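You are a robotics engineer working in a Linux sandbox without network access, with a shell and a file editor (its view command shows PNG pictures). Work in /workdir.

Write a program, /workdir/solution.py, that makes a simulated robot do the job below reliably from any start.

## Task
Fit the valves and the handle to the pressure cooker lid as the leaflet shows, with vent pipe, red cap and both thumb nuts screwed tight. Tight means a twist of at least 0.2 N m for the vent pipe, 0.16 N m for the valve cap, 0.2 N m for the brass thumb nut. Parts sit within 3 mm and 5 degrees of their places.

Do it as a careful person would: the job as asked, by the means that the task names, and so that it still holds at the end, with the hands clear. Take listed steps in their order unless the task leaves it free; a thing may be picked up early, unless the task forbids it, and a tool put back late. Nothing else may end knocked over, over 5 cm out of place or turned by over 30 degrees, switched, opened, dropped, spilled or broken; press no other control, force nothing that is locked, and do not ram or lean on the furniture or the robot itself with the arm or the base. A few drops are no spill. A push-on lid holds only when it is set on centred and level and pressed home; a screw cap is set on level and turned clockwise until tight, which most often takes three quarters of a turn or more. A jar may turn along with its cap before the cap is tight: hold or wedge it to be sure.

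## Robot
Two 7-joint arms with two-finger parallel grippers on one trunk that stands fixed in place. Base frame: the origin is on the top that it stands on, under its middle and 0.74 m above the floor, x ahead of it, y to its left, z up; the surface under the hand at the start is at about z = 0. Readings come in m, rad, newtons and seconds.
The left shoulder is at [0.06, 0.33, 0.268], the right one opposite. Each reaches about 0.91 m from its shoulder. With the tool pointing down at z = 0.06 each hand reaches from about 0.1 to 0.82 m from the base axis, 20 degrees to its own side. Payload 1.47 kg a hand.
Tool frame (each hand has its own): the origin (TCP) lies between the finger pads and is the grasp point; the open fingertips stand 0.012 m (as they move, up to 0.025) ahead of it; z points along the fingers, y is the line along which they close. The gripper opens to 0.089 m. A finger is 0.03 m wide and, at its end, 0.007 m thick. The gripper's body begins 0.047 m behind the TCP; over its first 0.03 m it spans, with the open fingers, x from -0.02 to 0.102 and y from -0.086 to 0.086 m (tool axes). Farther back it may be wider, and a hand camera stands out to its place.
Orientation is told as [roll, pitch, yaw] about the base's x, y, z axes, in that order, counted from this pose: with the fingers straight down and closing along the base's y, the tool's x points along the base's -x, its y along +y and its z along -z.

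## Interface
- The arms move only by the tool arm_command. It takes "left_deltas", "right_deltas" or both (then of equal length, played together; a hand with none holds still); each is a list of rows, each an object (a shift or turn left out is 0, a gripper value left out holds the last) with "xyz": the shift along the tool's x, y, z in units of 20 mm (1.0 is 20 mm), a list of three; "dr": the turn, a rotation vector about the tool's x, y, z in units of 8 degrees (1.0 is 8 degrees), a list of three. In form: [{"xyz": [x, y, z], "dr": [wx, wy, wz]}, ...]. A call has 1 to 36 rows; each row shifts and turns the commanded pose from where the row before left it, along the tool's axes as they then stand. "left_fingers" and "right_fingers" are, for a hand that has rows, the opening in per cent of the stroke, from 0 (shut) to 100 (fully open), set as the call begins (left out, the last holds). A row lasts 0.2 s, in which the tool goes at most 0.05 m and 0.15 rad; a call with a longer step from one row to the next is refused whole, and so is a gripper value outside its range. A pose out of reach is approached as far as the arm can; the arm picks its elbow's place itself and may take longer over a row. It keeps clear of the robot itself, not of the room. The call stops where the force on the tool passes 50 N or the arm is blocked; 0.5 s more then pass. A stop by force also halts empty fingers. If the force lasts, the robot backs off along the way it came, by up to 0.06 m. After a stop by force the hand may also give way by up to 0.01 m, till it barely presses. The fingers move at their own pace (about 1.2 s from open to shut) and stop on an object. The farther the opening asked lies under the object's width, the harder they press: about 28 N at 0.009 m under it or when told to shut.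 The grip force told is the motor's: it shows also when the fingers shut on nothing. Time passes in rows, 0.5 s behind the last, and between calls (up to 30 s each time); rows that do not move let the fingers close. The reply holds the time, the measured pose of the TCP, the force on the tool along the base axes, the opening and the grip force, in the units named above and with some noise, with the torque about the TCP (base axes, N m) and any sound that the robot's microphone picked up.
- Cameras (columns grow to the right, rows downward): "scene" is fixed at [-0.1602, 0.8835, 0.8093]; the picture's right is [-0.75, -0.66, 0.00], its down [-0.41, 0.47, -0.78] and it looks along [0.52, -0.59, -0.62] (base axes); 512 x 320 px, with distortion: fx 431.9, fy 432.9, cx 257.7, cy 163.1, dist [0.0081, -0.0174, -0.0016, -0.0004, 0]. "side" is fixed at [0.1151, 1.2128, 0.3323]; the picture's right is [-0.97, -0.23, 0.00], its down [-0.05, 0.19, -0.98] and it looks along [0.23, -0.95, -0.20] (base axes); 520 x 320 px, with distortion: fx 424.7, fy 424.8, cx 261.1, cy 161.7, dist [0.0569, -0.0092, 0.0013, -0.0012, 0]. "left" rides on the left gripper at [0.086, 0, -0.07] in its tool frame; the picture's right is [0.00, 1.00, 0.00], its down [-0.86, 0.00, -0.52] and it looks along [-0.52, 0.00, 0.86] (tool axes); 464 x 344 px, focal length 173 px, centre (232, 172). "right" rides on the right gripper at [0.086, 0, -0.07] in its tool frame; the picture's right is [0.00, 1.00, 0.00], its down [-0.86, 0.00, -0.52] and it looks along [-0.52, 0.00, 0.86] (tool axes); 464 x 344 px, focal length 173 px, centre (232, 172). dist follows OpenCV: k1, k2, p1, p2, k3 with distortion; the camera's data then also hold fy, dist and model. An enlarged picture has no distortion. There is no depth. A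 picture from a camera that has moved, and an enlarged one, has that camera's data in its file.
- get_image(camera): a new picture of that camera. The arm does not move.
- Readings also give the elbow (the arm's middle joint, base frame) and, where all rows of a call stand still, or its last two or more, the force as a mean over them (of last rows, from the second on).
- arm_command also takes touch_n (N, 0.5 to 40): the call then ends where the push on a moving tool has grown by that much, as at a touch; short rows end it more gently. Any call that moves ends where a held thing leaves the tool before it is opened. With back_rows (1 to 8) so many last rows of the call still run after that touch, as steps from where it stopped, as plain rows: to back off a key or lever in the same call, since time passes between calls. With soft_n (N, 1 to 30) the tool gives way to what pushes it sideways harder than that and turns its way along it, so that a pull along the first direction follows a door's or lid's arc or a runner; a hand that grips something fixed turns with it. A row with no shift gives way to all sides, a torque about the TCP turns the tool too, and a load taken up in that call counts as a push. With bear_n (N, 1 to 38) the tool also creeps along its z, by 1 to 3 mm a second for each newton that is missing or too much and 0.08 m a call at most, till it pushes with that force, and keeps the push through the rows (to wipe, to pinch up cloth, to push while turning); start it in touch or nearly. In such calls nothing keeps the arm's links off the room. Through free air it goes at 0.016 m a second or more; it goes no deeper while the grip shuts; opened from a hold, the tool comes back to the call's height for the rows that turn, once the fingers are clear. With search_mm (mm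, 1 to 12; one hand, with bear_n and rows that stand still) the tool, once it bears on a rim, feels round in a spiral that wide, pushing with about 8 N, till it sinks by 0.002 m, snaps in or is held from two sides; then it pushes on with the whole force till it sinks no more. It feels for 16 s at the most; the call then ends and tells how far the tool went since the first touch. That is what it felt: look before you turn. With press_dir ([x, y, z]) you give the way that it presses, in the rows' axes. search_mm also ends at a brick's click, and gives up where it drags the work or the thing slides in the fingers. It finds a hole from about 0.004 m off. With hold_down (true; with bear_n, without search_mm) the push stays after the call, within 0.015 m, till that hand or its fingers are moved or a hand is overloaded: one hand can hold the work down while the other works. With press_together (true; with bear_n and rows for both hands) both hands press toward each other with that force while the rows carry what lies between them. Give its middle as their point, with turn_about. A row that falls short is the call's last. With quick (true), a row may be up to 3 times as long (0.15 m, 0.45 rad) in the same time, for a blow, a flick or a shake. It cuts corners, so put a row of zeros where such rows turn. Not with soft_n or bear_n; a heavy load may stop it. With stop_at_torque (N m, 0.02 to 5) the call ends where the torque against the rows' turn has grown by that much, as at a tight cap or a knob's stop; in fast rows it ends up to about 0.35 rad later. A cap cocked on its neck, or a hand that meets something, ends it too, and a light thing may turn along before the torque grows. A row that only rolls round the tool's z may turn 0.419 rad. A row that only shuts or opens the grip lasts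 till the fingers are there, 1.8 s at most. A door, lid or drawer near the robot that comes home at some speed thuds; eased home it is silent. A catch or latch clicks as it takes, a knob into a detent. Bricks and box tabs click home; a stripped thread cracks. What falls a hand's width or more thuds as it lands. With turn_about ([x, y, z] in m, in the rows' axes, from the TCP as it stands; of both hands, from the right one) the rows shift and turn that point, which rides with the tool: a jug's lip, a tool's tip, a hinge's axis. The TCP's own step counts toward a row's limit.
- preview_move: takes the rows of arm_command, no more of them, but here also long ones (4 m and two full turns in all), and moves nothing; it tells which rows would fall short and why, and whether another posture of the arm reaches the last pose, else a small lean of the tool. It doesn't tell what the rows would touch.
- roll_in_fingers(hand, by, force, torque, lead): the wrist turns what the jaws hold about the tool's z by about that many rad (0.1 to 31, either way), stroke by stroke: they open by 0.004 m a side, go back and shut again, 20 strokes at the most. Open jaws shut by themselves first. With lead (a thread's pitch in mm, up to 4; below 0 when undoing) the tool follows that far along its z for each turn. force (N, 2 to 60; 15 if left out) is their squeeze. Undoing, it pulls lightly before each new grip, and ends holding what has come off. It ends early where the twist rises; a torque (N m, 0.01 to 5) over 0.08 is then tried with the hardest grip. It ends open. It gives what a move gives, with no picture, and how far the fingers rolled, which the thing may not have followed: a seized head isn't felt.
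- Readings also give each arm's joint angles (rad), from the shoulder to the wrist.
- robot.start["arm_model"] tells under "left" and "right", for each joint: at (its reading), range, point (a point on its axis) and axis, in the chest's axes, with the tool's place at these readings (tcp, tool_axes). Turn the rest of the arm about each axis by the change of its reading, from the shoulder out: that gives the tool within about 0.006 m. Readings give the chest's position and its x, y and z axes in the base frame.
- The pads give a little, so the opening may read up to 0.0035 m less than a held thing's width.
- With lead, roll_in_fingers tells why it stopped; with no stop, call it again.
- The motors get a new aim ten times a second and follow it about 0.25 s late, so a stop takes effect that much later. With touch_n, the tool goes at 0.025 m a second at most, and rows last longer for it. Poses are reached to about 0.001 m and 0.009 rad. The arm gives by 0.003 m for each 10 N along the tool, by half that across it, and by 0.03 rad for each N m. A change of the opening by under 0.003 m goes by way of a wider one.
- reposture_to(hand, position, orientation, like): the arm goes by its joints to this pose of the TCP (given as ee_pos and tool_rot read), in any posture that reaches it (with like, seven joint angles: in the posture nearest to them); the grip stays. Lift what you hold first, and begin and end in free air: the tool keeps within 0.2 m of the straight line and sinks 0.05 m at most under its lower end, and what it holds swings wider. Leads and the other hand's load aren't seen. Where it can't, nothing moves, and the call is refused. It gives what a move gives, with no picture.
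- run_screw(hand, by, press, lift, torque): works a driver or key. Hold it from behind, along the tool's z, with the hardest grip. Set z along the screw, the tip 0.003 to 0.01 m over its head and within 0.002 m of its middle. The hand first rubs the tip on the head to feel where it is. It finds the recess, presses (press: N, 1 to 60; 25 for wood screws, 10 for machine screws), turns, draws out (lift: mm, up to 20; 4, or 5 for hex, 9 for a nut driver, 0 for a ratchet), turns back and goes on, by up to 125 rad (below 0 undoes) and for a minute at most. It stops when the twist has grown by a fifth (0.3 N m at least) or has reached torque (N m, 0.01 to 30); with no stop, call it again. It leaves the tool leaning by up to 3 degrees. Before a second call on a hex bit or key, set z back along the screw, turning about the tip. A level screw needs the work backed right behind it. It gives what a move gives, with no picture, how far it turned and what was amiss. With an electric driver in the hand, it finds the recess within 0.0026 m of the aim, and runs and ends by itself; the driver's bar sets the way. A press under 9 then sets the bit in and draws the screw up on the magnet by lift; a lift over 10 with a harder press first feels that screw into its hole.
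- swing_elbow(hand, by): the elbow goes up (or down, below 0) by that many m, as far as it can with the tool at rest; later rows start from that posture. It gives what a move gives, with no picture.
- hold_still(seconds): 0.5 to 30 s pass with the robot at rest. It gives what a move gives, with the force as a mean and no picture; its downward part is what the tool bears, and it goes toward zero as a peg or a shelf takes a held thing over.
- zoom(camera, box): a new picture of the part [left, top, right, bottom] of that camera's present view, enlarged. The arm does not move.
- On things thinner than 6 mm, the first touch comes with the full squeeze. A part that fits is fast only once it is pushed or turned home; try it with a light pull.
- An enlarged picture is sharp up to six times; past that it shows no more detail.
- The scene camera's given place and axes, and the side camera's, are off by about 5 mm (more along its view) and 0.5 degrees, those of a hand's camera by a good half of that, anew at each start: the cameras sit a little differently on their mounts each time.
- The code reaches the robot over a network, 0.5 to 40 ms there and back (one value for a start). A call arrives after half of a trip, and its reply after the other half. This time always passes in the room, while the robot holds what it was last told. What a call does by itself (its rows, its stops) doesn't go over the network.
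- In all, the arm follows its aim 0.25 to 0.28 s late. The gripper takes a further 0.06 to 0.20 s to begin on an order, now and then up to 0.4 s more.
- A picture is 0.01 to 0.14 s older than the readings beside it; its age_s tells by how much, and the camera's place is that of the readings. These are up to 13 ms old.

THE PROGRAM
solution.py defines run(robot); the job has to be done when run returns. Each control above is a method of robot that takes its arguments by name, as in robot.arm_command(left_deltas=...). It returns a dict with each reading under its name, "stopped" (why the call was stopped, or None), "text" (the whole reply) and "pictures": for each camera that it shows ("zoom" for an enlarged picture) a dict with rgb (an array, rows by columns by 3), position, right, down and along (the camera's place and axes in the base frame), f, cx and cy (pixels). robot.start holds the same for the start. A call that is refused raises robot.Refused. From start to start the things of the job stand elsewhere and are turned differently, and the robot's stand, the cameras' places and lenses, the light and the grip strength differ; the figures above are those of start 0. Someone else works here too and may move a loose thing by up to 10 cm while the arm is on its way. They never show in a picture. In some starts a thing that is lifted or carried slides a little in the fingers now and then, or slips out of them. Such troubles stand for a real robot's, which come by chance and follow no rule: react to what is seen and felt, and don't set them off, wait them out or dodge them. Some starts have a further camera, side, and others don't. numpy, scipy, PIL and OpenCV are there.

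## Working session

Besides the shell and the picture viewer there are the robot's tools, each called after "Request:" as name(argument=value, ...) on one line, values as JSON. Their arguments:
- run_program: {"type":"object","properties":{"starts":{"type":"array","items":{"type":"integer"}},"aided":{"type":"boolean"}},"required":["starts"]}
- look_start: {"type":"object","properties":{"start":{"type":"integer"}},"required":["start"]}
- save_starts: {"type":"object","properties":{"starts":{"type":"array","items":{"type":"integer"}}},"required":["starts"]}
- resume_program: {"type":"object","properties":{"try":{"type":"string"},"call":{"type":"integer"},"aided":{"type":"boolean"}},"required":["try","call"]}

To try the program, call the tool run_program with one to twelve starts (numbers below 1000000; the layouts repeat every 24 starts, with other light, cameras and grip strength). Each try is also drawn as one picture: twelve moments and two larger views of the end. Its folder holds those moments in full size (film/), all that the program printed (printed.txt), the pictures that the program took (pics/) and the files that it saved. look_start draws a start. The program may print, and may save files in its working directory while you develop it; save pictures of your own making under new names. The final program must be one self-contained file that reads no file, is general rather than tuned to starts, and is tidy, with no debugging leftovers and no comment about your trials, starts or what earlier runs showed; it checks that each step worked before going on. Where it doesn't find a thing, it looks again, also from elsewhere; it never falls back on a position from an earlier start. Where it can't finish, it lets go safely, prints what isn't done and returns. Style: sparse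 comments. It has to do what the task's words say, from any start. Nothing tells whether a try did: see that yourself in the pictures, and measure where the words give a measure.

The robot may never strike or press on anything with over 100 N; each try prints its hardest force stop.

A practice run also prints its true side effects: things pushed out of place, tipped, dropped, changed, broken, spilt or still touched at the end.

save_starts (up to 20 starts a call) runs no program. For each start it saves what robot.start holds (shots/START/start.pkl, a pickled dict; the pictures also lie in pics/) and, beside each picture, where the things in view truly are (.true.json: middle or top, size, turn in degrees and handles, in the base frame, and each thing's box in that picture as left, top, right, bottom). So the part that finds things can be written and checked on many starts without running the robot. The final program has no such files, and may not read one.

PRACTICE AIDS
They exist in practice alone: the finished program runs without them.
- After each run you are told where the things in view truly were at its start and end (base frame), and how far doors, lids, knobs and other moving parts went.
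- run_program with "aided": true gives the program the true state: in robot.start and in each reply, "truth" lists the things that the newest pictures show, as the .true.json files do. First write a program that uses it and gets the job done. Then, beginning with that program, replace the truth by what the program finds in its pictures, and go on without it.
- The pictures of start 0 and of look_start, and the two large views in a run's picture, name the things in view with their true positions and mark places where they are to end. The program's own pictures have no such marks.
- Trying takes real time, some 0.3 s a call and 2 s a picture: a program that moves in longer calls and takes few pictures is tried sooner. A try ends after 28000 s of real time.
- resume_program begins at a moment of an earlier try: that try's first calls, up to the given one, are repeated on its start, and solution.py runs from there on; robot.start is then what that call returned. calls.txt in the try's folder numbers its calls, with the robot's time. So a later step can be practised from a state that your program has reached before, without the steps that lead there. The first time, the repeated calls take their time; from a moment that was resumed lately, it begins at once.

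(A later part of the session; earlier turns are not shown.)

```bash
cd /workdir && ls && wc -l src/*.py && cat build.py && cat chk.py
```

```text
a.txt
b.txt
base.py
build.py
cand0.pkl
cand1.pkl
chk.py
dev.py
ed.py
fits.py
fix2.pkl
hooks.py
k_job_old.py
kin.py
lg.sh
lidmoves.py
m.png
m1.png
m2.png
ma.png
mb.png
meas.py
meas2.py
meas3.py
mont.py
mount2.pkl
nb.py
pics
probe_col.py
probe_drop.py
probe_pad.py
probe_right.py
probe_twist.py
runs
sets.py
sh.pkl
shots
show.py
solution.py
src
src_027
src_ctx5
src_ctx6
st1.txt
st2.txt
start0
stress.py
sv.py
t.py
t1.py
t10.py
t11.py
t12.py
t13.py
t14.py
t15.py
t16.py
t17.py
t18.py
t19.py
t2.py
t20.py
t21.py
t22.py
t23.py
t24.py
t3.py
t4.py
t5.py
t6.py
t7.py
t8.py
t9.py
t_route.py
v0.py
why.py
why2.py
x1.py
x2.py
x3.py
x4.py
    90 src/a_geom.py
   182 src/b_shapes.py
   186 src/c_view.py
    88 src/d_table.py
   127 src/e_body.py
   125 src/f_room.py
   394 src/g_arm.py
   120 src/h_grasp.py
   110 src/i_sight.py
   201 src/j_find.py
   194 src/k_scout.py
    46 src/k_wrench.py
   311 src/l_job.py
  2174 total
"""build.py [final] [extra files]: concatenates src/*.py (+ dev hooks unless final) into solution.py"""
import glob,sys,re
final='final' in sys.argv
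text=''.join(open(f).read() for f in sorted(glob.glob('/workdir/src/*.py')))
if final:
    text='\n'.join(l for l in text.split('\n') if not re.match(r'\s*(note|trace)\(',l))
else:
    text+=open('/workdir/hooks.py').read()
    for f in sys.argv[1:]: text+=open('/workdir/'+f).read()
compile(text,'solution.py','exec')
open('/workdir/solution.py','w').write(text)
print(len(text.split('\n')),'lines')
import ast,builtins,sys
src=open('/workdir/solution.py').read(); tree=ast.parse(src)
names={n.id for n in ast.walk(tree) if isinstance(n,ast.Name) and isinstance(n.ctx,ast.Store)}|{n.name for n in ast.walk(tree) if isinstance(n,(ast.FunctionDef,ast.ClassDef))}|{a.arg for n in ast.walk(tree) if isinstance(n,ast.arguments) for a in n.args+[x for x in (n.vararg,n.kwarg) if x]}|{(a.asname or a.name) for n in ast.walk(tree) if isinstance(n,(ast.Import,ast.ImportFrom)) for a in n.names}|{n.name for n in ast.walk(tree) if isinstance(n,ast.ExceptHandler)}|set(dir(builtins))
print('undefined',{n.id for n in ast.walk(tree) if isinstance(n,ast.Name)}-names)
used={n.id for n in ast.walk(tree) if isinstance(n,ast.Name) and isinstance(n.ctx,ast.Load)}|{n.attr for n in ast.walk(tree) if isinstance(n,ast.Attribute) and isinstance(n.ctx,ast.Load)}
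defs={n.name for n in ast.walk(tree) if isinstance(n,(ast.FunctionDef,ast.ClassDef))}|{n.id for n in ast.walk(tree) if isinstance(n,ast.Name) and isinstance(n.ctx,ast.Store)}|{n.attr for n in ast.walk(tree) if isinstance(n,ast.Attribute) and isinstance(n.ctx,ast.Store)}
print('unused',{d for d in defs-used if not d.startswith('_')})
import numpy,cv2,scipy.spatial.transform as T,itertools,collections
lib=set(dir(numpy))|set(dir(numpy.ndarray))|set(dir(cv2))|set(dir(T.Rotation))|set(dir(numpy.linalg))|set(dir(list))|set(dir(dict))|set(dir(set))|set(dir(str))|set(dir(numpy.random.Generator))|set(dir(numpy.random))
print('attrs?',{n.attr for n in ast.walk(tree) if isinstance(n,ast.Attribute)}-defs-lib)
print('long',[i+1 for i,l in enumerate(src.split('\n')) if len(l)>120 and 'trace(' not in l][:30])
```

```bash
cd /workdir && cat src/l_job.py src/k_wrench.py
```

```text
# ---------------------------------------------------------------- the job

class Job:
    def __init__(self, robot):
        self.room, readings = Room(), dict(robot.start)
        self.arms = [Arm(robot, side, self.room, readings) for side in ("left", "right")]
        self.arms[0].other, self.arms[1].other = self.arms[::-1]
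        self.scout = Scout(self.room, self.arms)
        self.tightened = set()

    def hold_course(self, arm, thing, options):
        def drawback(tool):
            sight = beads(thing.middle, tool(HAND_CAMERA.p) + 0.02 * UP, 0, 12)[2:]
            return (self.room.gap_to_things(sight, [thing]) < 0.004) + sum((y @ tool.R[:, 1]) ** 2 for y in thing.snags)

        width = span(held(thing, options[0][1][1]))
        options = [(cost + 2 * drawback(poses[1]), poses) for cost, poses in options]
        for penalty, spare in (0, 0.016), (1.5, 0.008):
            course = arm.best(options, width + spare, [thing], width - 0.006)
            if course:
                return course._replace(cost=course.cost + penalty)
        return None

    def site_course(self, arm, step, load):
        yaws = (0, np.pi) if step.kind == "handle" else YAWS
        options = placings(load, self.room.site(step, step.rise + 0.004), yaws, step.meets - step.rise + 0.027)
        return arm.best(options, span(load) + 0.008, step.marks)

    def direct(self, thing, step):
        """The cheapest hold in which the same arm can bring a part to its place."""
        rated, options = [], stance(thing.pose) == 0 and axial_holds(thing)
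        for arm in self.arms:
            course = options and arm.calibrated and self.hold_course(arm, thing, options)
            onward = course and self.site_course(arm, step, held(thing, course.poses[1]))
            if onward:
                rated.append((course.cost + onward.cost + 2 * arm.whim(), course))
        return min(rated, key=lambda r: r[0])[1] if rated else None

    def indirect(self, thing, righting):
        """Each arm's best few holds in which to turn a part up, or else to move it."""
        groups, best = other_holds(thing, self.room.level(thing.middle), righting), []
        for arm in self.arms:
            best += by_cost(self.hold_course(arm, thing, options) for options in groups)[:3]
        return by_cost(best)

    def promising(self, thing, pose, step):
        """Whether a part could be fitted, or turned further up, if it had that pose."""
        true, thing.pose = thing.pose, pose
        found = self.indirect(thing, True) if stance(pose) else self.direct(thing, step)
        thing.pose = true
        return bool(found)

    def plan(self, thing, step):
        """A way to take a part; and, unless it can go straight to its place, where to put it down first."""
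        course = self.direct(thing, step)
        if course:
            return course, None
        usual = Thing(thing.kind, Pose(UP * (GRIPS[thing.kind].tips[0] + fingertip(0.025)), TOOL_DOWN))
        fitters = [arm.chain.shoulder for arm in self.arms if arm.calibrated and self.site_course(arm, step, usual)]
        if not fitters:
            raise Failed(f"the place for the {step.name} is out of reach")
        spots = self.room.free_spots((thing.middle + self.room.site(step).p) / 2, thing.shape.reach, fitters, [thing])
        for righting in (True, False) if stance(thing.pose) else (False,):
            courses = self.indirect(thing, righting)
            for spot, course in product(spots, courses):
                load = held(thing, course.poses[1])
                rest = resting(load).shifted(spot)
                for yaws in YAWS[::2, None] if stance(rest) == 1 or thing.kind == "handle" else [YAWS]:
                    placing = course.arm.best(placings(load, rest, yaws), course.width, [thing])
                    if placing and placing.cost < 1.5:
                        if self.promising(thing, Pose(rest.p, placing.poses[1].R @ load.pose.R), step):
                            return course, (spot, yaws)
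        self.room.forget(thing)
        raise Failed(f"no way to take hold of the {thing.kind}")

    def grasp(self, course, thing):
        arm, shape, width = course.arm, thing.shape, course.width
        arm.fingers(min(width, arm.width))
        arm.travel(course)
        arm.fingers(width)
        tips = placed(course.poses[1], finger_balls(round(width, 3)))[:, 2].min()
        rise = max(0, thing.pose(shape.corners)[:, 2].max() - tips) + 0.004
        if arm.move(course.poses[1].shifted(UP * (rise + 0.006)), touch_n=5):
            raise Failed(f"the hand met something above the {thing.kind}")
        view = arm.look(thing.middle, shape.reach + 0.012)
        seen, support = locate(view, shape, thing.pose, 0.006)
        trace("take " + thing.kind, view, (shape, seen), support=support, d=(seen(shape.middle) - thing.middle) * 1000, p=seen(shape.middle) * 1000)
        if support < 0.4:
            self.room.forget(thing)
            raise Failed(f"the {thing.kind} is not where it was")
        thing.pose, goal = seen, seen @ thing.pose.inverse() @ course.poses[1]
        arm.move(goal.shifted(UP * rise))
        arm.settle(goal.shifted(UP * rise), within=0.8 * MM)
        if arm.move(goal, step=0.004, touch_n=4) and arm.pose.p[2] > goal.p[2] + 1.5 * MM:
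            thing.snags.append(goal.R[:, 1])
            raise Failed(f"the fingers met something beside the {thing.kind}")
        arm.settle(goal, within=0.7 * MM, tries=2)
        load = held(thing, goal)
        if self.room.gap_to_things(placed(goal.shifted(-1.5 * MM * UP), finger_balls(round(span(load), 3))), [thing]) < 0.5 * MM:
            arm.move(goal.shifted(-0.004 * UP), step=0.001, touch_n=2)
        arm.fingers(0)
        if abs(arm.width - span(load)) > 0.003:
            arm.fingers(width)
            raise Failed(f"the fingers did not close on the {thing.kind}")
        load.pose.p += arm.pose.inverse()(goal.p) * [1, 0, 1]
        arm.load, arm.gripped = load, arm.width

    def take(self, course, thing):
        arm = course.arm
        self.grasp(course, thing)
        self.room.forget(thing)
        arm.load.pose, _ = measure_load(arm, look_at_load(arm), [2 * MM, 2 * MM, 0, 0, 0, 0], np.eye(3))
        if self.room.from_lid(thing.middle) < LID.radius and not arm.lift_off():
            arm.let_go()
            raise Failed(f"the {thing.kind} is fast on the lid")
        arm.lift()

    def put_down(self, arm, place=None):
        """Puts what is held on the table, at a planned spot and yaws or else wherever there is room."""
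        load, room = arm.load, self.room
        places = [(spot, YAWS) for spot in room.free_spots(arm.pose.p, load.shape.reach, [arm.chain.shoulder])]
        for spot, yaws in [place] * bool(place) + places:
            course = arm.best(placings(load, resting(load).shifted(spot), yaws), span(load) + 0.016)
            if course:
                break
        else:
            raise Failed(f"no room to put the {load.kind} down")
        arm.travel(course)
        follow_load(arm, look_at_load(arm))
        [(_, (_, goal))] = placings(load, resting(load).shifted(spot), [arm.yaw])
        arm.move(goal.shifted(0.012 * UP), touch_n=4)
        arm.move(goal.shifted(-0.005 * UP), step=0.001, touch_n=2)
        if arm.pose.p[2] > goal.p[2] + 0.03:
            room.keep_off.append(spot)
            raise Failed(f"something is in the way where the {load.kind} was to be put down")
        thing = arm.give_up_load()
        thing.pose.p[2] = -thing.shape.lowest(thing.pose.R)
        room.loose.append(thing)
        arm.let_go()

    def fetch(self, step):
        """Gets a step's part into a hand that can fit it, by way of the table if it must be turned or handed over."""
        for _ in range(5):
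            thing = self.scout.find(step.kind)
            course = self.direct(thing, step)
            self.scout.examine(thing, [course.arm] if course else self.arms, yaw_of(course.poses[1]) if course else 0)
            course, place = self.plan(thing, step)
            trace("plan", side=course.arm.side, cost=course.cost, place=place[0] if place else "direct")
            self.take(course, thing)
            if not place:
                return course.arm
            self.put_down(course.arm, place)
        raise Failed(f"the {step.kind} can't be brought into a good hold")

    def aim(self, arm, step):
        """Goes above the load's place and looks at both; returns the tool's pose with the load home."""
        load, scout, room = arm.load, self.scout, self.room
        if len(step.marks) > 1:
            scout.align_lid(*[scout.visit(arm, name) for name in step.marks])
        course = self.site_course(arm, step, load)
        if not course:
            raise Failed(f"the place for the {step.name} is out of reach")
        arm.travel(course)
        if len(step.marks) > 1:
            views = look_at_load(arm)
        else:
            views = [arm.look((arm.pose(load.middle) + room.site(step, step.meets).p) / 2, 0.038)]
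            scout.align_lid(scout.sight(arm, step.marks[0], views[0]))
        if not follow_load(arm, views):
            raise Failed(f"the {step.kind} has slid in the fingers")
        site, now = room.site(step), arm.pose @ load.pose
        R = aligning(now.axis, UP) @ now.R
        if step.kind == "handle":
            R = site.R @ about_z(np.pi * (site.R[:, 0] @ now.R[:, 0] < 0))
        return Pose(site.p, R) @ load.pose.inverse()

    def set_on(self, arm, step):
        """Brings the load onto its fitting, far enough for it to stay there."""
        load = arm.load

        def height():
            trace("height", part=(self.room.site(step, 0).inverse() @ arm.pose @ load.pose).p * 1000)
            return arm.pose(load.pose.p)[2] - LID.height

        for _ in range(4):
            goal = self.aim(arm, step)
            above = goal.shifted(UP * (step.meets - step.rise + 0.0025))
            arm.move(above)
            arm.settle(above, load.pose(HANDLE_HOLES) if step.kind == "handle" else load.pose.p)
            trace("above", part=(self.room.site(step, 0).inverse() @ arm.pose @ load.pose).p * 1000)
            for push in 3, 5, 7:
                if height() > step.sits + 1.5 * MM:
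                    arm.move(goal.shifted(-0.002 * UP), step=0.002, touch_n=push)
            if height() > step.enters:
                arm.command([{}, {}], bear_n=10, search_mm=4)
            views = look_at_load(arm)
            load.pose, _ = measure_load(arm, views, [0, 0.5 * MM, 3 * MM, 0, 0.02, 0], views[0].tool.R)
            if height() < step.enters:
                return self.scout.align_lid(([*step.spot, 0], arm.pose(load.pose.p)))
            arm.move(goal.shifted(UP * (step.meets - step.rise + 0.03)))
        raise Failed(f"the {step.kind} does not go onto its fitting")

    def screw(self, arm, step, height):
        """Screws the gripped part down from that height until it is tight; takes it off if it jams or doesn't take."""
        load, wrench = arm.load, Wrench(arm, step, height)
        tight = wrench.tighten()
        trace("screwed", tight=tight, start=height * 1000, end=wrench.height * 1000)
        if tight and wrench.height < step.rise + 2 * MM:
            return self.tightened.add(step.name)
        wrench.undo()
        if arm.lift_off():
            arm.load = load
        raise Failed(f"the {step.name} does not screw home")

    def look_over(self, step, arms):
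        """How a part sits on its fitting, if it was last seen there. If all is well, it counts as fitted."""
        room = self.room
        last = room.last_seen.get(step.kind) if step.kind in self.scout.missing() else None
        if last is None or np.linalg.norm((last - room.site(step).p)[:2]) > 0.06:
            return None
        seen = self.scout.inspect(step, arms)
        if seen and (is_on(step, seen) and step.name in self.tightened if step.pitch else is_home(step, seen)):
            self.scout.align_lid(([*step.spot, 0], room.site(step, 0)(seen.p)))
            room.on_lid[step.name] = SHAPES[step.kind], room.lid.inverse() @ room.site(step)
        return seen

    def fit(self, step):
        """Fits a part, from wherever an earlier attempt has left it."""
        room = self.room
        seen = self.look_over(step, [arm for arm in self.arms if arm.calibrated])
        if step.name in room.on_lid:
            return
        self.tightened.discard(step.name)
        if seen and step.pitch and is_on(step, seen):
            thing = Thing(step.kind, room.site(step, 0).shifted(room.lid.R @ seen.p))
            course = self.direct(thing, step)
            if not course:
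                raise Failed(f"the {step.name} is out of reach")
            arm, height = course.arm, seen.p[2]
            self.grasp(course, thing)
        else:
            if seen:
                room.loose.append(Thing(step.kind, room.site(step, 0) @ seen))
            arm, height = self.fetch(step), step.sits
            self.set_on(arm, step)
        if step.pitch:
            self.screw(arm, step, height)
        arm.let_go()
        self.look_over(step, [arm])
        if step.name not in room.on_lid:
            raise Failed(f"the {step.name} is not home")

    def withdraw(self):
        """Brings both hands clear of what is on the table, and empties them."""
        for arm in self.arms:
            if not arm.load and arm.readings[arm.side + "_finger_force"] > 5:
                arm.fingers(arm.width + 0.007)
            if self.room.gap_to_things(arm.tips(arm.pose, arm.width)) < 0.025:
                arm.lift()
        for arm in self.arms:
            if arm.load:
                self.put_down(arm)

    def persist(self, action, *arguments, tries=10):
        """Repeats an action until it works, from a fresh look after each setback."""
        failure = None
        for attempt in range(tries):
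            for arm in self.arms:
                arm.setbacks, arm.refused = attempt, arm.refused if attempt else []
            try:
                if failure:
                    self.withdraw()
                    self.scout.find_lid()
                return action(*arguments)
            except Failed as setback:
                failure = setback
                trace("SETBACK", why=str(setback))
        raise failure

    def prepare(self):
        for arm in self.arms:
            self.scout.calibrate(arm)
        self.scout.search(set(SHAPES), self.room.lid.p, 0.48, 7)
        for arm in self.arms:
            self.scout.calibrate(arm)

    def stand_clear(self):
        self.withdraw()
        for arm in self.arms:
            arm.make_way(np.array([[*self.room.lid.p, 0.17]]))


def run(robot):
    job = Job(robot)
    try:
        job.scout.get_bearings(robot.start["pictures"])
        job.persist(job.scout.find_lid, tries=3)
        job.persist(job.prepare)
        for step in STEPS:
            trace("=====", step=step.name)
            job.persist(job.fit, step)
    except Failed as failure:
        left = ", ".join(step.name for step in STEPS if step.name not in job.room.on_lid)
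        print(f"Not done: {left} ({failure}).")
    try:
        if job.room.lid:
            job.stand_clear()
    except Failed as failure:
        print(f"The hands are not clear: {failure}.")


# ---------------------------------------------------------------- screwing

class Wrench:
    """A hand that turns the part that it grips on its thread, stroke by stroke."""

    def __init__(self, arm, step, height):
        self.arm, self.step, self.span = arm, step, GRIPS[step.kind].span
        self.height = height  # of the part, reckoned from the turns
        self.base = arm.pose.p[2] - height
        arm.give_up_load()
        self.ends = arm.roll_range()

    def level(self, height):
        """The height for the TCP when the part is at that height."""
        return self.base + np.clip(height, self.step.rise - 1.5 * MM, self.step.sits + 0.5 * MM)

    def stroke(self, angle, width, torque, pace=0.41, new_grip=False):
        """Turns by that angle or as far as the wrist can; tells whether the torque was met."""
        arm, way, lead = self.arm, int(np.sign(angle)), self.step.pitch / (2 * np.pi)
        begin, end = self.ends[::way]
        if new_grip or way * (end - arm.spin) < 1:
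            arm.roll(begin - arm.spin, self.span + 0.005, 0.12, 0.6 * (arm.pose.p[2] - self.level(self.height)))
        angle = way * min(abs(angle), abs(end - arm.spin))
        sink = self.level(self.height) - self.level(self.height - lead * angle)
        rolled, met = arm.roll(angle, width, torque, sink, pace)
        self.height -= lead * rolled
        if abs(arm.width - self.span) > 0.003:
            raise Failed(f"the fingers have lost the {self.step.name}")
        return met

    def tighten(self):
        """Tells whether the part came tight before its thread should have run out."""
        for _ in range(80):
            spent = self.height < self.step.rise - 3 * MM
            if spent or self.stroke(2 * np.pi, self.span - 0.004, 0.12):
                tight = any(self.stroke(1, 0, more * TIGHT, pace=0.03, new_grip=True) for more in (1.4, 1.1))
                if tight or spent:
                    return tight
        return False

    def undo(self):
        for _ in range(40):
            if self.height > self.step.sits + 2 * MM or self.stroke(-2 * np.pi, 0, 2.5 * TIGHT):
                return
```

```bash
cd /workdir && cat src/k_scout.py src/h_grasp.py hooks.py
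```

```text
def is_on(step, pose):
    """Whether a part is upright on its fitting; its pose is counted from the lid's top there."""
    return np.hypot(*pose.p[:2]) < 0.01 and pose.p[2] < step.meets and angle_between(pose.axis, UP) < np.radians(8)


def is_home(step, pose):
    return is_on(step, pose) and abs(pose.p[2] - step.rise) < 2.5 * MM


class Scout:
    """Keeps what the room knows of the lid and the loose parts up to date."""

    def __init__(self, room, arms):
        self.room, self.arms = room, arms

    def get_bearings(self, pictures):
        room = self.room
        room.map.add(View(pictures["scene"]))
        for twist in 0, 1.5, -3:
            for arm in self.arms:
                if twist:
                    arm.move(Pose(arm.pose.p, about_z(twist) @ arm.pose.R))
                view = arm.look() if twist else arm.view_of(pictures[arm.side])
                room.map.add(view)
                room.views.append(view)
            if room.read_map():
                return
        raise Failed("the lid and the leaflet can't be made out")

    def find_lid(self):
        room = self.room
        fittings = Assembly(list(room.on_lid.values()))
        for spot in (-0.03, 0, 0.22), (0.06, 0, 0.26), (-0.06, 0, 0.3), (0.02, 0.06, 0.3):
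            options = viewpoints(room.lid(UP * LID.height), np.array(spot))
            course = cheapest(arm.best(options, arm.width) for arm in self.arms)
            if not course:
                continue
            course.arm.travel(course)
            for radius in 0.27, 0.19:
                view = course.arm.look(room.lid(UP * LID.height), radius)
                lid, rim = locate(view, LID, room.lid, 0.12)
                far, room.lid = np.linalg.norm(lid.p - room.lid.p) > 0.02, lid if rim > 0.4 else room.lid
                if not far:
                    break
            guesses = slide(view, fittings, [Pose(lid.p, about_z(a)) for a in np.radians(np.arange(0, 360, 3))], 0.007)
            fits = [refine([view], fittings, guess, RESTING, reaches=(3, 2, 2)) for guess in guesses]
            support, lid = max(((view.support(fittings, fit), fit) for fit in fits), key=lambda r: r[0])
            trace("lid", view, (LID, lid), (fittings, lid), rim=rim, support=support, p=lid.p * 1000, yaw=np.degrees(heading(lid.R[:, 0])))
            if rim > 0.4 and support > 0.35:
                room.lid = lid
                return
        raise Failed("the lid can't be found")

    def mark(self, name):
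        """One thing on the lid, in its own frame, with the others as cover; and its pose."""
        return self.among_fittings(*self.room.on_lid[name])

    def among_fittings(self, shape, pose):
        members = [(s, pose.inverse() @ p) for s, p in self.room.on_lid.values()]
        return Assembly(members + [(shape, Pose())], [(shape, Pose())]), self.room.lid @ pose

    def sight(self, arm, name, view=None):
        shape, pose = self.mark(name)
        view = view or arm.look(pose(shape.middle), 0.035)
        seen, support = locate(view, shape, pose, 0.012)
        trace("mark " + name, view, (shape, seen), support=support, d=(seen.p - pose.p) * 1000)
        if support < 0.4:
            raise Failed(f"the {name} is not where it was")
        return self.room.on_lid[name][1].p, seen.p

    def visit(self, arm, name):
        course = view_course(arm, (self.room.lid @ self.room.on_lid[name][1]).p, 0.065, arm.yaw)
        if not course:
            raise Failed(f"no good view of the {name}")
        arm.travel(course)
        return self.sight(arm, name)

    def align_lid(self, *sightings):
        """Sets the lid's pose from one or two pairs of a point on it and where that was seen."""
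        lid = self.room.lid
        own, seen = np.moveaxis(sightings, 1, 0)
        believed = lid(own)
        R = about_z(heading(seen[-1] - seen[0]) - heading(believed[-1] - believed[0]))
        self.room.lid = Pose((R @ (lid.p - believed.mean(0)) + seen.mean(0)) * [1, 1, 0], R @ lid.R)
        trace("align", d=(self.room.lid.p - lid.p) * 1000, turn=np.degrees(turn_of(R)[2]), p=self.room.lid.p * 1000, yaw=np.degrees(heading(self.room.lid.R[:, 0])))

    def calibrate(self, arm):
        """Calibrates a hand's camera on a fitting of the lid, or else on a standing part."""
        room = self.room
        marks = [(room.on_lid[name][0], room.lid @ room.on_lid[name][1], name) for name in ("seat", "stub")]
        marks += [(t.shape, t.pose, None) for t in room.loose if t.kind in ("nut", "cap") and t.pose.axis[2] > 0.999]
        for shape, pose, name in marks:
            courses = not arm.calibrated and calibration_courses(arm, shape, pose)
            if courses:
                seen = calibrate(arm, courses, shape, pose, shape.height)
                if name:
                    self.align_lid((room.on_lid[name][1].p, seen.p))

    def missing(self):
        """The kinds of part that are still to be fitted and whose whereabouts are unknown."""
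        known = self.room.loose + [arm.load for arm in self.arms if arm.load]
        wanted = Counter(step.kind for step in STEPS if step.name not in self.room.on_lid)
        return set(wanted - Counter(thing.kind for thing in known))

    def explains(self, spot):
        """Whether a spot is of no further interest."""
        near = [t.shape.distance(t.pose.inverse()(spot.middle)) for t in self.room.loose if t.kind != "board"]
        return not spot.kinds & self.missing() or min(near, default=1) < 0.008

    def identify(self, arm, spot):
        room, long = self.room, "handle" in spot.kinds
        view = arm.look(spot.middle, 0.15 if long else spot.radius + 0.025)
        within = max(0.02, 0.11 - spot.radius) if long else spot.radius + 0.005
        merit, thing = recognise([view], room, spot.kinds & self.missing(), spot.middle, within)
        trace("identify " + thing.kind, view, (thing.shape, thing.pose), merit=merit, p=thing.middle * 1000, axis=thing.pose.axis)
        if merit > max(0.8, (0.85 if long else 0.95) - 0.05 * arm.setbacks):
            room.loose.append(thing)
            if thing.kind == "washer":
                self.find_board(arm, thing)
        return merit

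    def find_board(self, arm, washer):
        room, view = self.room, arm.look(washer.middle, 0.15)
        support, board = board_under(view, washer)
        trace("board", view, (BOARD, board.pose), support=support, p=board.pose.p * 1000, yaw=np.degrees(heading(board.pose.R[:, 0])))
        if support > 0.62:
            room.loose = [thing for thing in room.loose if thing.kind != "board"] + [board]
            washer.pose = board.pose @ Pose(WASHER_ON_BOARD)

    def search(self, kinds, near, radius, views):
        """Looks the table over until all parts of those kinds are known; then goes closer to what was unclear."""
        search, unclear = Search(self.room, near, radius), []
        for _ in range(views):
            course = kinds & self.missing() and search.next_course(self.arms)
            if not course:
                break
            course.arm.travel(course)
            view = course.arm.look()
            self.room.add_view(view)
            trace("wide", view, side=course.arm.side, p=course.poses[0].p)
            for spot in search.spots(view):
                if not self.explains(spot):
                    unclear.append((self.identify(course.arm, spot), spot))
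        for _, spot in sorted(unclear, key=lambda u: -u[0]):
            if spot.kinds & kinds and not self.explains(spot):
                course = cheapest(view_course(arm, spot.middle, spot.radius, arm.yaw) for arm in self.arms)
                if course:
                    course.arm.travel(course)
                    self.identify(course.arm, spot)

    def find(self, kind):
        """A loose part of that kind; any that is unaccounted for is looked for first."""
        room = self.room
        for radius, views in (0.14, 2), (0.3, 4), (0.7, 10):
            if kind in self.missing() and (kind in room.last_seen or radius > 0.5):
                self.search({kind}, room.last_seen.get(kind, room.lid.p), radius, views)
        for thing in room.loose:
            if thing.kind == kind:
                return thing
        raise Failed(f"the {kind} can't be found")

    def examine(self, thing, arms, yaw):
        """Looks at a part from close by and corrects its pose."""
        views = two_views(arms, thing.middle, thing.shape.reach + 0.005, yaw)
        if not views:
            return
        merit, seen = recognise(views, self.room, [thing.kind], thing.middle, 0.02)
        trace("examine " + thing.kind, views[0], (seen.shape, seen.pose), merit=merit, d=(seen.middle - thing.middle) * 1000, axis=seen.pose.axis, views=len(views))
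        trace("examine", views[-1], (seen.shape, seen.pose))
        if merit < 0.8:
            self.room.forget(thing)
            raise Failed(f"the {thing.kind} is not where it was")
        thing.pose = seen.pose

    def inspect(self, step, arms):
        """Sees from two sides how a part sits on its fitting, counted from the lid's top; None if it isn't there."""
        site, top = self.room.site(step), self.room.site(step, 0)
        shape, _ = self.among_fittings(SHAPES[step.kind], self.room.lid.inverse() @ site)
        views = two_views(arms, site(shape.middle), SHAPES[step.kind].reach, arms[0].yaw)
        if len(views) < 2:
            raise Failed(f"no good view of the {step.name}")
        rated = []
        for lift in np.arange(0, step.meets - step.rise + 2 * MM, 3 * MM):
            guess = site.shifted(UP * lift)
            for start in [guess] + [locate(view, shape, guess, 4 * MM)[0] for view in views]:
                fit = refine(views, shape, start, LOOSE)
                merit = np.mean([view.support(shape, fit) for view in views])
                rated.append((merit + 0.08 * is_home(step, top.inverse() @ fit), top.inverse() @ fit))
        merit, seen = max(rated, key=lambda r: r[0])
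        trace("inspect", views[0], (shape, top @ seen), merit=merit, p=seen.p * 1000, tilt=np.degrees(angle_between(seen.axis, UP)), other=max([m for m, f in rated if abs(f.p[2] - seen.p[2]) > 2.5 * MM], default=0))
        trace("inspect", views[1], (shape, top @ seen))
        return seen if merit > 0.6 else None


# ---------------------------------------------------------------- ways to hold and to put down

Grip = namedtuple("Grip", "span foot top tips")  # width and heights of the band for the pads; heights for the fingertips
GRIPS = {kind: Grip(span * MM, foot * MM, top * MM, np.array(tips) * MM) for kind, (span, foot, top, tips) in {
    "washer": (25.3, 0, 4, [-2.5, -1.2, 0.8]),
    "vent pipe": (26.6, 0, 14, [4, 8]),
    "plunger": (12.8, 11.5, 21, [13]),
    "cap": (27.6, 0, 26, [8, 14]),
    "handle": (26, 39, 49, [32]),
    "handle leg": (9, 12, 32, []),
    "nut": (25.3, 3.6, 15, [5, 9]),
    "weight": (31.8, 0, 19, [5, 11])}.items()}
LEGS = [Pose([x * MM, y * MM, 0], about_z(np.pi / 2)) for x in (-45.5, 45.5) for y in (-8, 8)]
HOVER = 0.07
STEEPEST = np.radians(53)
YAWS = np.radians(np.arange(0, 360, 15))


def stance(pose):
    """0 for a part that stands, 1 for one that lies and 2 for one that is upside down."""
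    return round(angle_between(pose.axis, UP) / (np.pi / 2))


def held(thing, tool):
    return Thing(thing.kind, tool.inverse() @ thing.pose)


def span(load):
    """How wide a held part is between the pads."""
    x, _, z = np.abs(load.pose.R[1]) > 0.7
    return load.shape.height if z else GRIPS["handle leg" if x and load.kind == "handle" else load.kind].span


def resting(load):
    """How what is held can be put down: standing, unless the tool would lean too far for that."""
    axis, lean = TOOL_DOWN @ load.pose.axis, 0
    if abs(axis[1]) < 0.7:
        tilt = np.arctan2(axis[0], axis[2])
        lean = next(a for a in np.copysign([0, np.pi / 2, np.pi], tilt) - tilt if abs(a) <= STEEPEST)
    R = about_y(lean) @ TOOL_DOWN @ load.pose.R
    return Pose(-R @ load.shape.middle * [1, 1, 0] - UP * load.shape.lowest(R), R)


def grip_frames(thing):
    """The band for the pads, and its frames: z along it, y the line along which the pads close."""
    pose = thing.pose
    if thing.kind == "handle":
        grip, frames = ("handle leg", [pose @ leg for leg in LEGS]) if stance(pose) else ("handle", [pose])
        return GRIPS[grip], [frame @ Pose(R=about_z(spin)) for frame in frames for spin in (0, np.pi)]
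    y = unit(np.cross(UP, pose.axis) + [0, 1e-9, 0])
    frame = Pose(pose.p, np.c_[np.cross(y, pose.axis), y, pose.axis])
    return GRIPS[thing.kind], [frame @ Pose(R=about_z(spin)) for spin in YAWS]


def approach(cost, pose):
    return cost + 2 * angle_between(pose.axis, -UP), [pose.shifted(UP * HOVER), pose]


def axial_holds(thing):
    """Options of (cost, [pose above, pose round the part]) for holding a standing part along its axis."""
    grip, frames = grip_frames(thing)
    return [approach(0.6 * rank ** 2, frame @ Pose(UP * (height + fingertip(grip.span)), TOOL_DOWN))
            for frame in frames if abs(frame.R[2, 1]) < 0.4 for rank, height in enumerate(grip.tips)]


def slanted_holds(thing, level, slant):
    """The same at an angle to its axis. The pads get as much to hold as they can while their corners clear the
    table, both as the part rests now and as it will be let go just above it."""
    grip, frames = grip_frames(thing)
    R = about_y(slant) @ TOOL_DOWN
    out, height = np.meshgrid(np.arange(-20, 20, 0.5) * MM, np.arange(grip.foot - 0.02, grip.top + 0.02, 0.5 * MM))
    edge = np.c_[out.ravel(), np.zeros(out.size), height.ravel()]
    corners = edge[:, None] + np.outer([-0.015, 0.015], R[:, 0])
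    x, _, z = np.moveaxis((np.linspace(grip.foot, grip.top, 20)[:, None] * UP - edge[:, None]) @ R, -1, 0)
    depth = np.clip(np.min([0.015 - np.abs(x), -z - PAD_INSET, 0.028 + z], axis=0), 0, 8 * MM)
    aside, firm = x.mean(1), (depth > 1 * MM).mean(1) * (grip.top - grip.foot) > 2 * MM
    merit = np.sqrt(depth / (8 * MM)).mean(1) * firm * (1 - 10 * abs(aside))
    options = []
    for frame in frames:
        _, sideways, forward = (frame.R @ R)[2]
        if forward < -np.cos(STEEPEST) and abs(sideways) < 0.1:
            then = resting(held(thing, frame @ Pose(R=R))) @ thing.pose.inverse() @ frame
            drop = np.maximum(0, 1.2 * MM - then(corners)[..., 2].min(1))
            beside = frame.inverse()(thing.pose(thing.shape.corners))
            x, _, z = np.moveaxis((beside[np.abs(beside[:, 1]) > grip.span / 2 + 3 * MM] - edge[:, None]) @ R, -1, 0)
            clear = ((frame(corners)[..., 2].min(1) > level + 1.2 * MM) & (drop < (4.5, 12, 4.5)[stance(then)] * MM)
                     & (np.maximum(np.abs(x) - 0.015, z) > 2.5 * MM).all(1))
            for least in np.array([0, 5, -5, 10, -10]) * MM:
                rated = merit * clear * (aside * least >= least ** 2)
                best = rated.argmax()
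                tool = Pose(edge[best] - fingertip(grip.span) * R[:, 2], R)
                if rated.any() and lowest(placed(then @ tool, hand_balls(0.04))) + drop[best] > 0.005:
                    options.append(approach(100 * abs(least) + 4 * (1 - rated[best]), frame @ tool))
    return options


def end_holds(thing, level):
    """The same with the pads on the two ends of a lying part, for when something stands close beside it."""
    tcp = np.array([*thing.middle[:2], level + 1.5 * MM + fingertip(thing.shape.height)])
    tools = [tool_pose(tcp, heading(thing.pose.axis) + quarter) for quarter in (-np.pi / 2, np.pi / 2)]
    return [approach(3.5 + 100 * abs(aside), tool.shifted(aside * tool.R[:, 0]))
            for tool in tools for aside in np.array([0, 6, -6, 11, -11]) * MM]


def other_holds(thing, level, righting):
    """Groups of holds that let a part be turned up by a quarter, or else be moved as it rests."""
    angles = 90 * stance(thing.pose) - np.array([50, 40] if righting else [0, 12, -12, 24, -24, 36, -36, 48, -48])
    groups = [slanted_holds(thing, level, slant) for slant in np.radians(sorted({*angles, *-angles} - {-180}))]
    if not righting and stance(thing.pose) == 1 and thing.kind != "handle":
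        groups.append(end_holds(thing, level))
    return [group for group in groups if group]


def placings(load, rest, yaws=YAWS, above=HOVER):
    """Options for bringing what is held to the pose rest, turned about the upright by any of yaws."""
    poses = [Pose(rest.p, about_z(yaw) @ rest.R) @ load.pose.inverse() for yaw in yaws]
    lift = max(0, 1.2 * MM - poses[0](np.array([[x, 0, 0.0255] for x in (-0.015, 0.015)]))[:, 2].min())
    return [(0, [pose.shifted(UP * above), pose.shifted(UP * lift)]) for pose in poses]


# ---- dev hooks
import pickle, time, traceback
DEV = {"n": 0, "shots": 0, "t0": time.time(), "log": open("log.txt", "w"), "truth": None, "calls": open("calls.pkl", "wb")}
np.set_printoptions(suppress=True, precision=2, linewidth=170)


def log(*text):
    print(*text, file=DEV["log"], flush=True)


def note(arm, control, arguments, reply):
    if isinstance(reply, Exception):
        return refused(arm, control, arguments, reply)
    DEV["n"] += 1
    r, s = arm.readings, arm.side
    pickle.dump((DEV["n"], s, control, {k: v for k, v in arguments.items()}, {k: v for k, v in r.items() if k not in ("pictures", "truth", "text", "arm_model")}), DEV["calls"])
    DEV["calls"].flush()
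    if reply.get("truth"):
        DEV["truth"] = reply["truth"]
        now = {t["name"][-8:] + str(sum(u["name"] == t["name"] for u in reply["truth"][:i]) or ""): (np.round(np.array(t["centre"]) * 1000).astype(int).tolist(), t["tilt"]) for i, t in enumerate(reply["truth"])}
        old = DEV.setdefault("old", {})
        changed = {k: v for k, v in now.items() if old.get(k) != v}
        old.update(now)
        if changed:
            log(f"      truth {changed}")
    if control in ("zoom", "get_image"):
        return
    extra = {k: v for k, v in arguments.items() if not k.endswith("deltas") and k not in ("hand", "position", "orientation", "like", "seconds")}
    rest = [l for l in reply["text"].split("\n") if not l.startswith(("left_", "right_", "t:", "chest", "right joints", "left joints"))]
    if control != "hold_still" or rest:
        log(f"   [{DEV['n']}] t={r['t']:.0f} {s[0]} {control[:9]} {extra} p={arm.pose.p*1000} w={arm.width*1000:.1f} F={r[s+'_contact_force']} M={r[s+'_moment']}", *rest)


def trace(tag, view=None, *items, **values):
    values = {k: (bool(v) if isinstance(v, np.bool_) else v) for k, v in values.items()}
    text = " ".join(f"{k}={np.round(v, 2) if not isinstance(v, (str, bool, np.bool_)) else v}" for k, v in values.items())
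    log(f" [{DEV['n']}] {tag} {text}" + (f" real={time.time()-DEV['t0']:.0f}" if tag == "=====" else ""))
    if view is not None:
        im = view.rgb.copy()
        im[view.blind > 0] //= 2
        for shape, pose in items:
            for u in view.outline(shape, pose)[1]:
                if np.abs(u).max() < 3000:
                    cv2.circle(im, tuple((u * 16).round().astype(int)), 10, (0, 255, 255), -1, cv2.LINE_AA, 4)
        cv2.putText(im, f"{DEV['n']} {tag}", (4, 16), 0, 0.55, (255, 255, 0), 1)
        cv2.imwrite(f"fit_{DEV['n']:04d}_{DEV['shots']:03d}.jpg", im[..., ::-1])
        DEV["shots"] += 1


def refused(arm, control, arguments, refusal):
    q = np.array(arguments.get("like", arm.q))
    pose = arm.chain.forward(q)[0]
    log(f" [{DEV['n']}] REFUSED {arm.side} {refusal} from={arm.pose.p*1000} q={arm.q} to={pose.p*1000} q={q} w={arm.width*1000:.0f} other={arm.other.q}",
        f"gaps={(arm.transit_gaps(q, arm.other.balls())*1000).round()}")


plain_run = run


def run(robot):
    try:
        plain_run(robot)
    except Exception:
        log(traceback.format_exc())
        print(traceback.format_exc()[-400:])
    log("real", time.time() - DEV["t0"])
```

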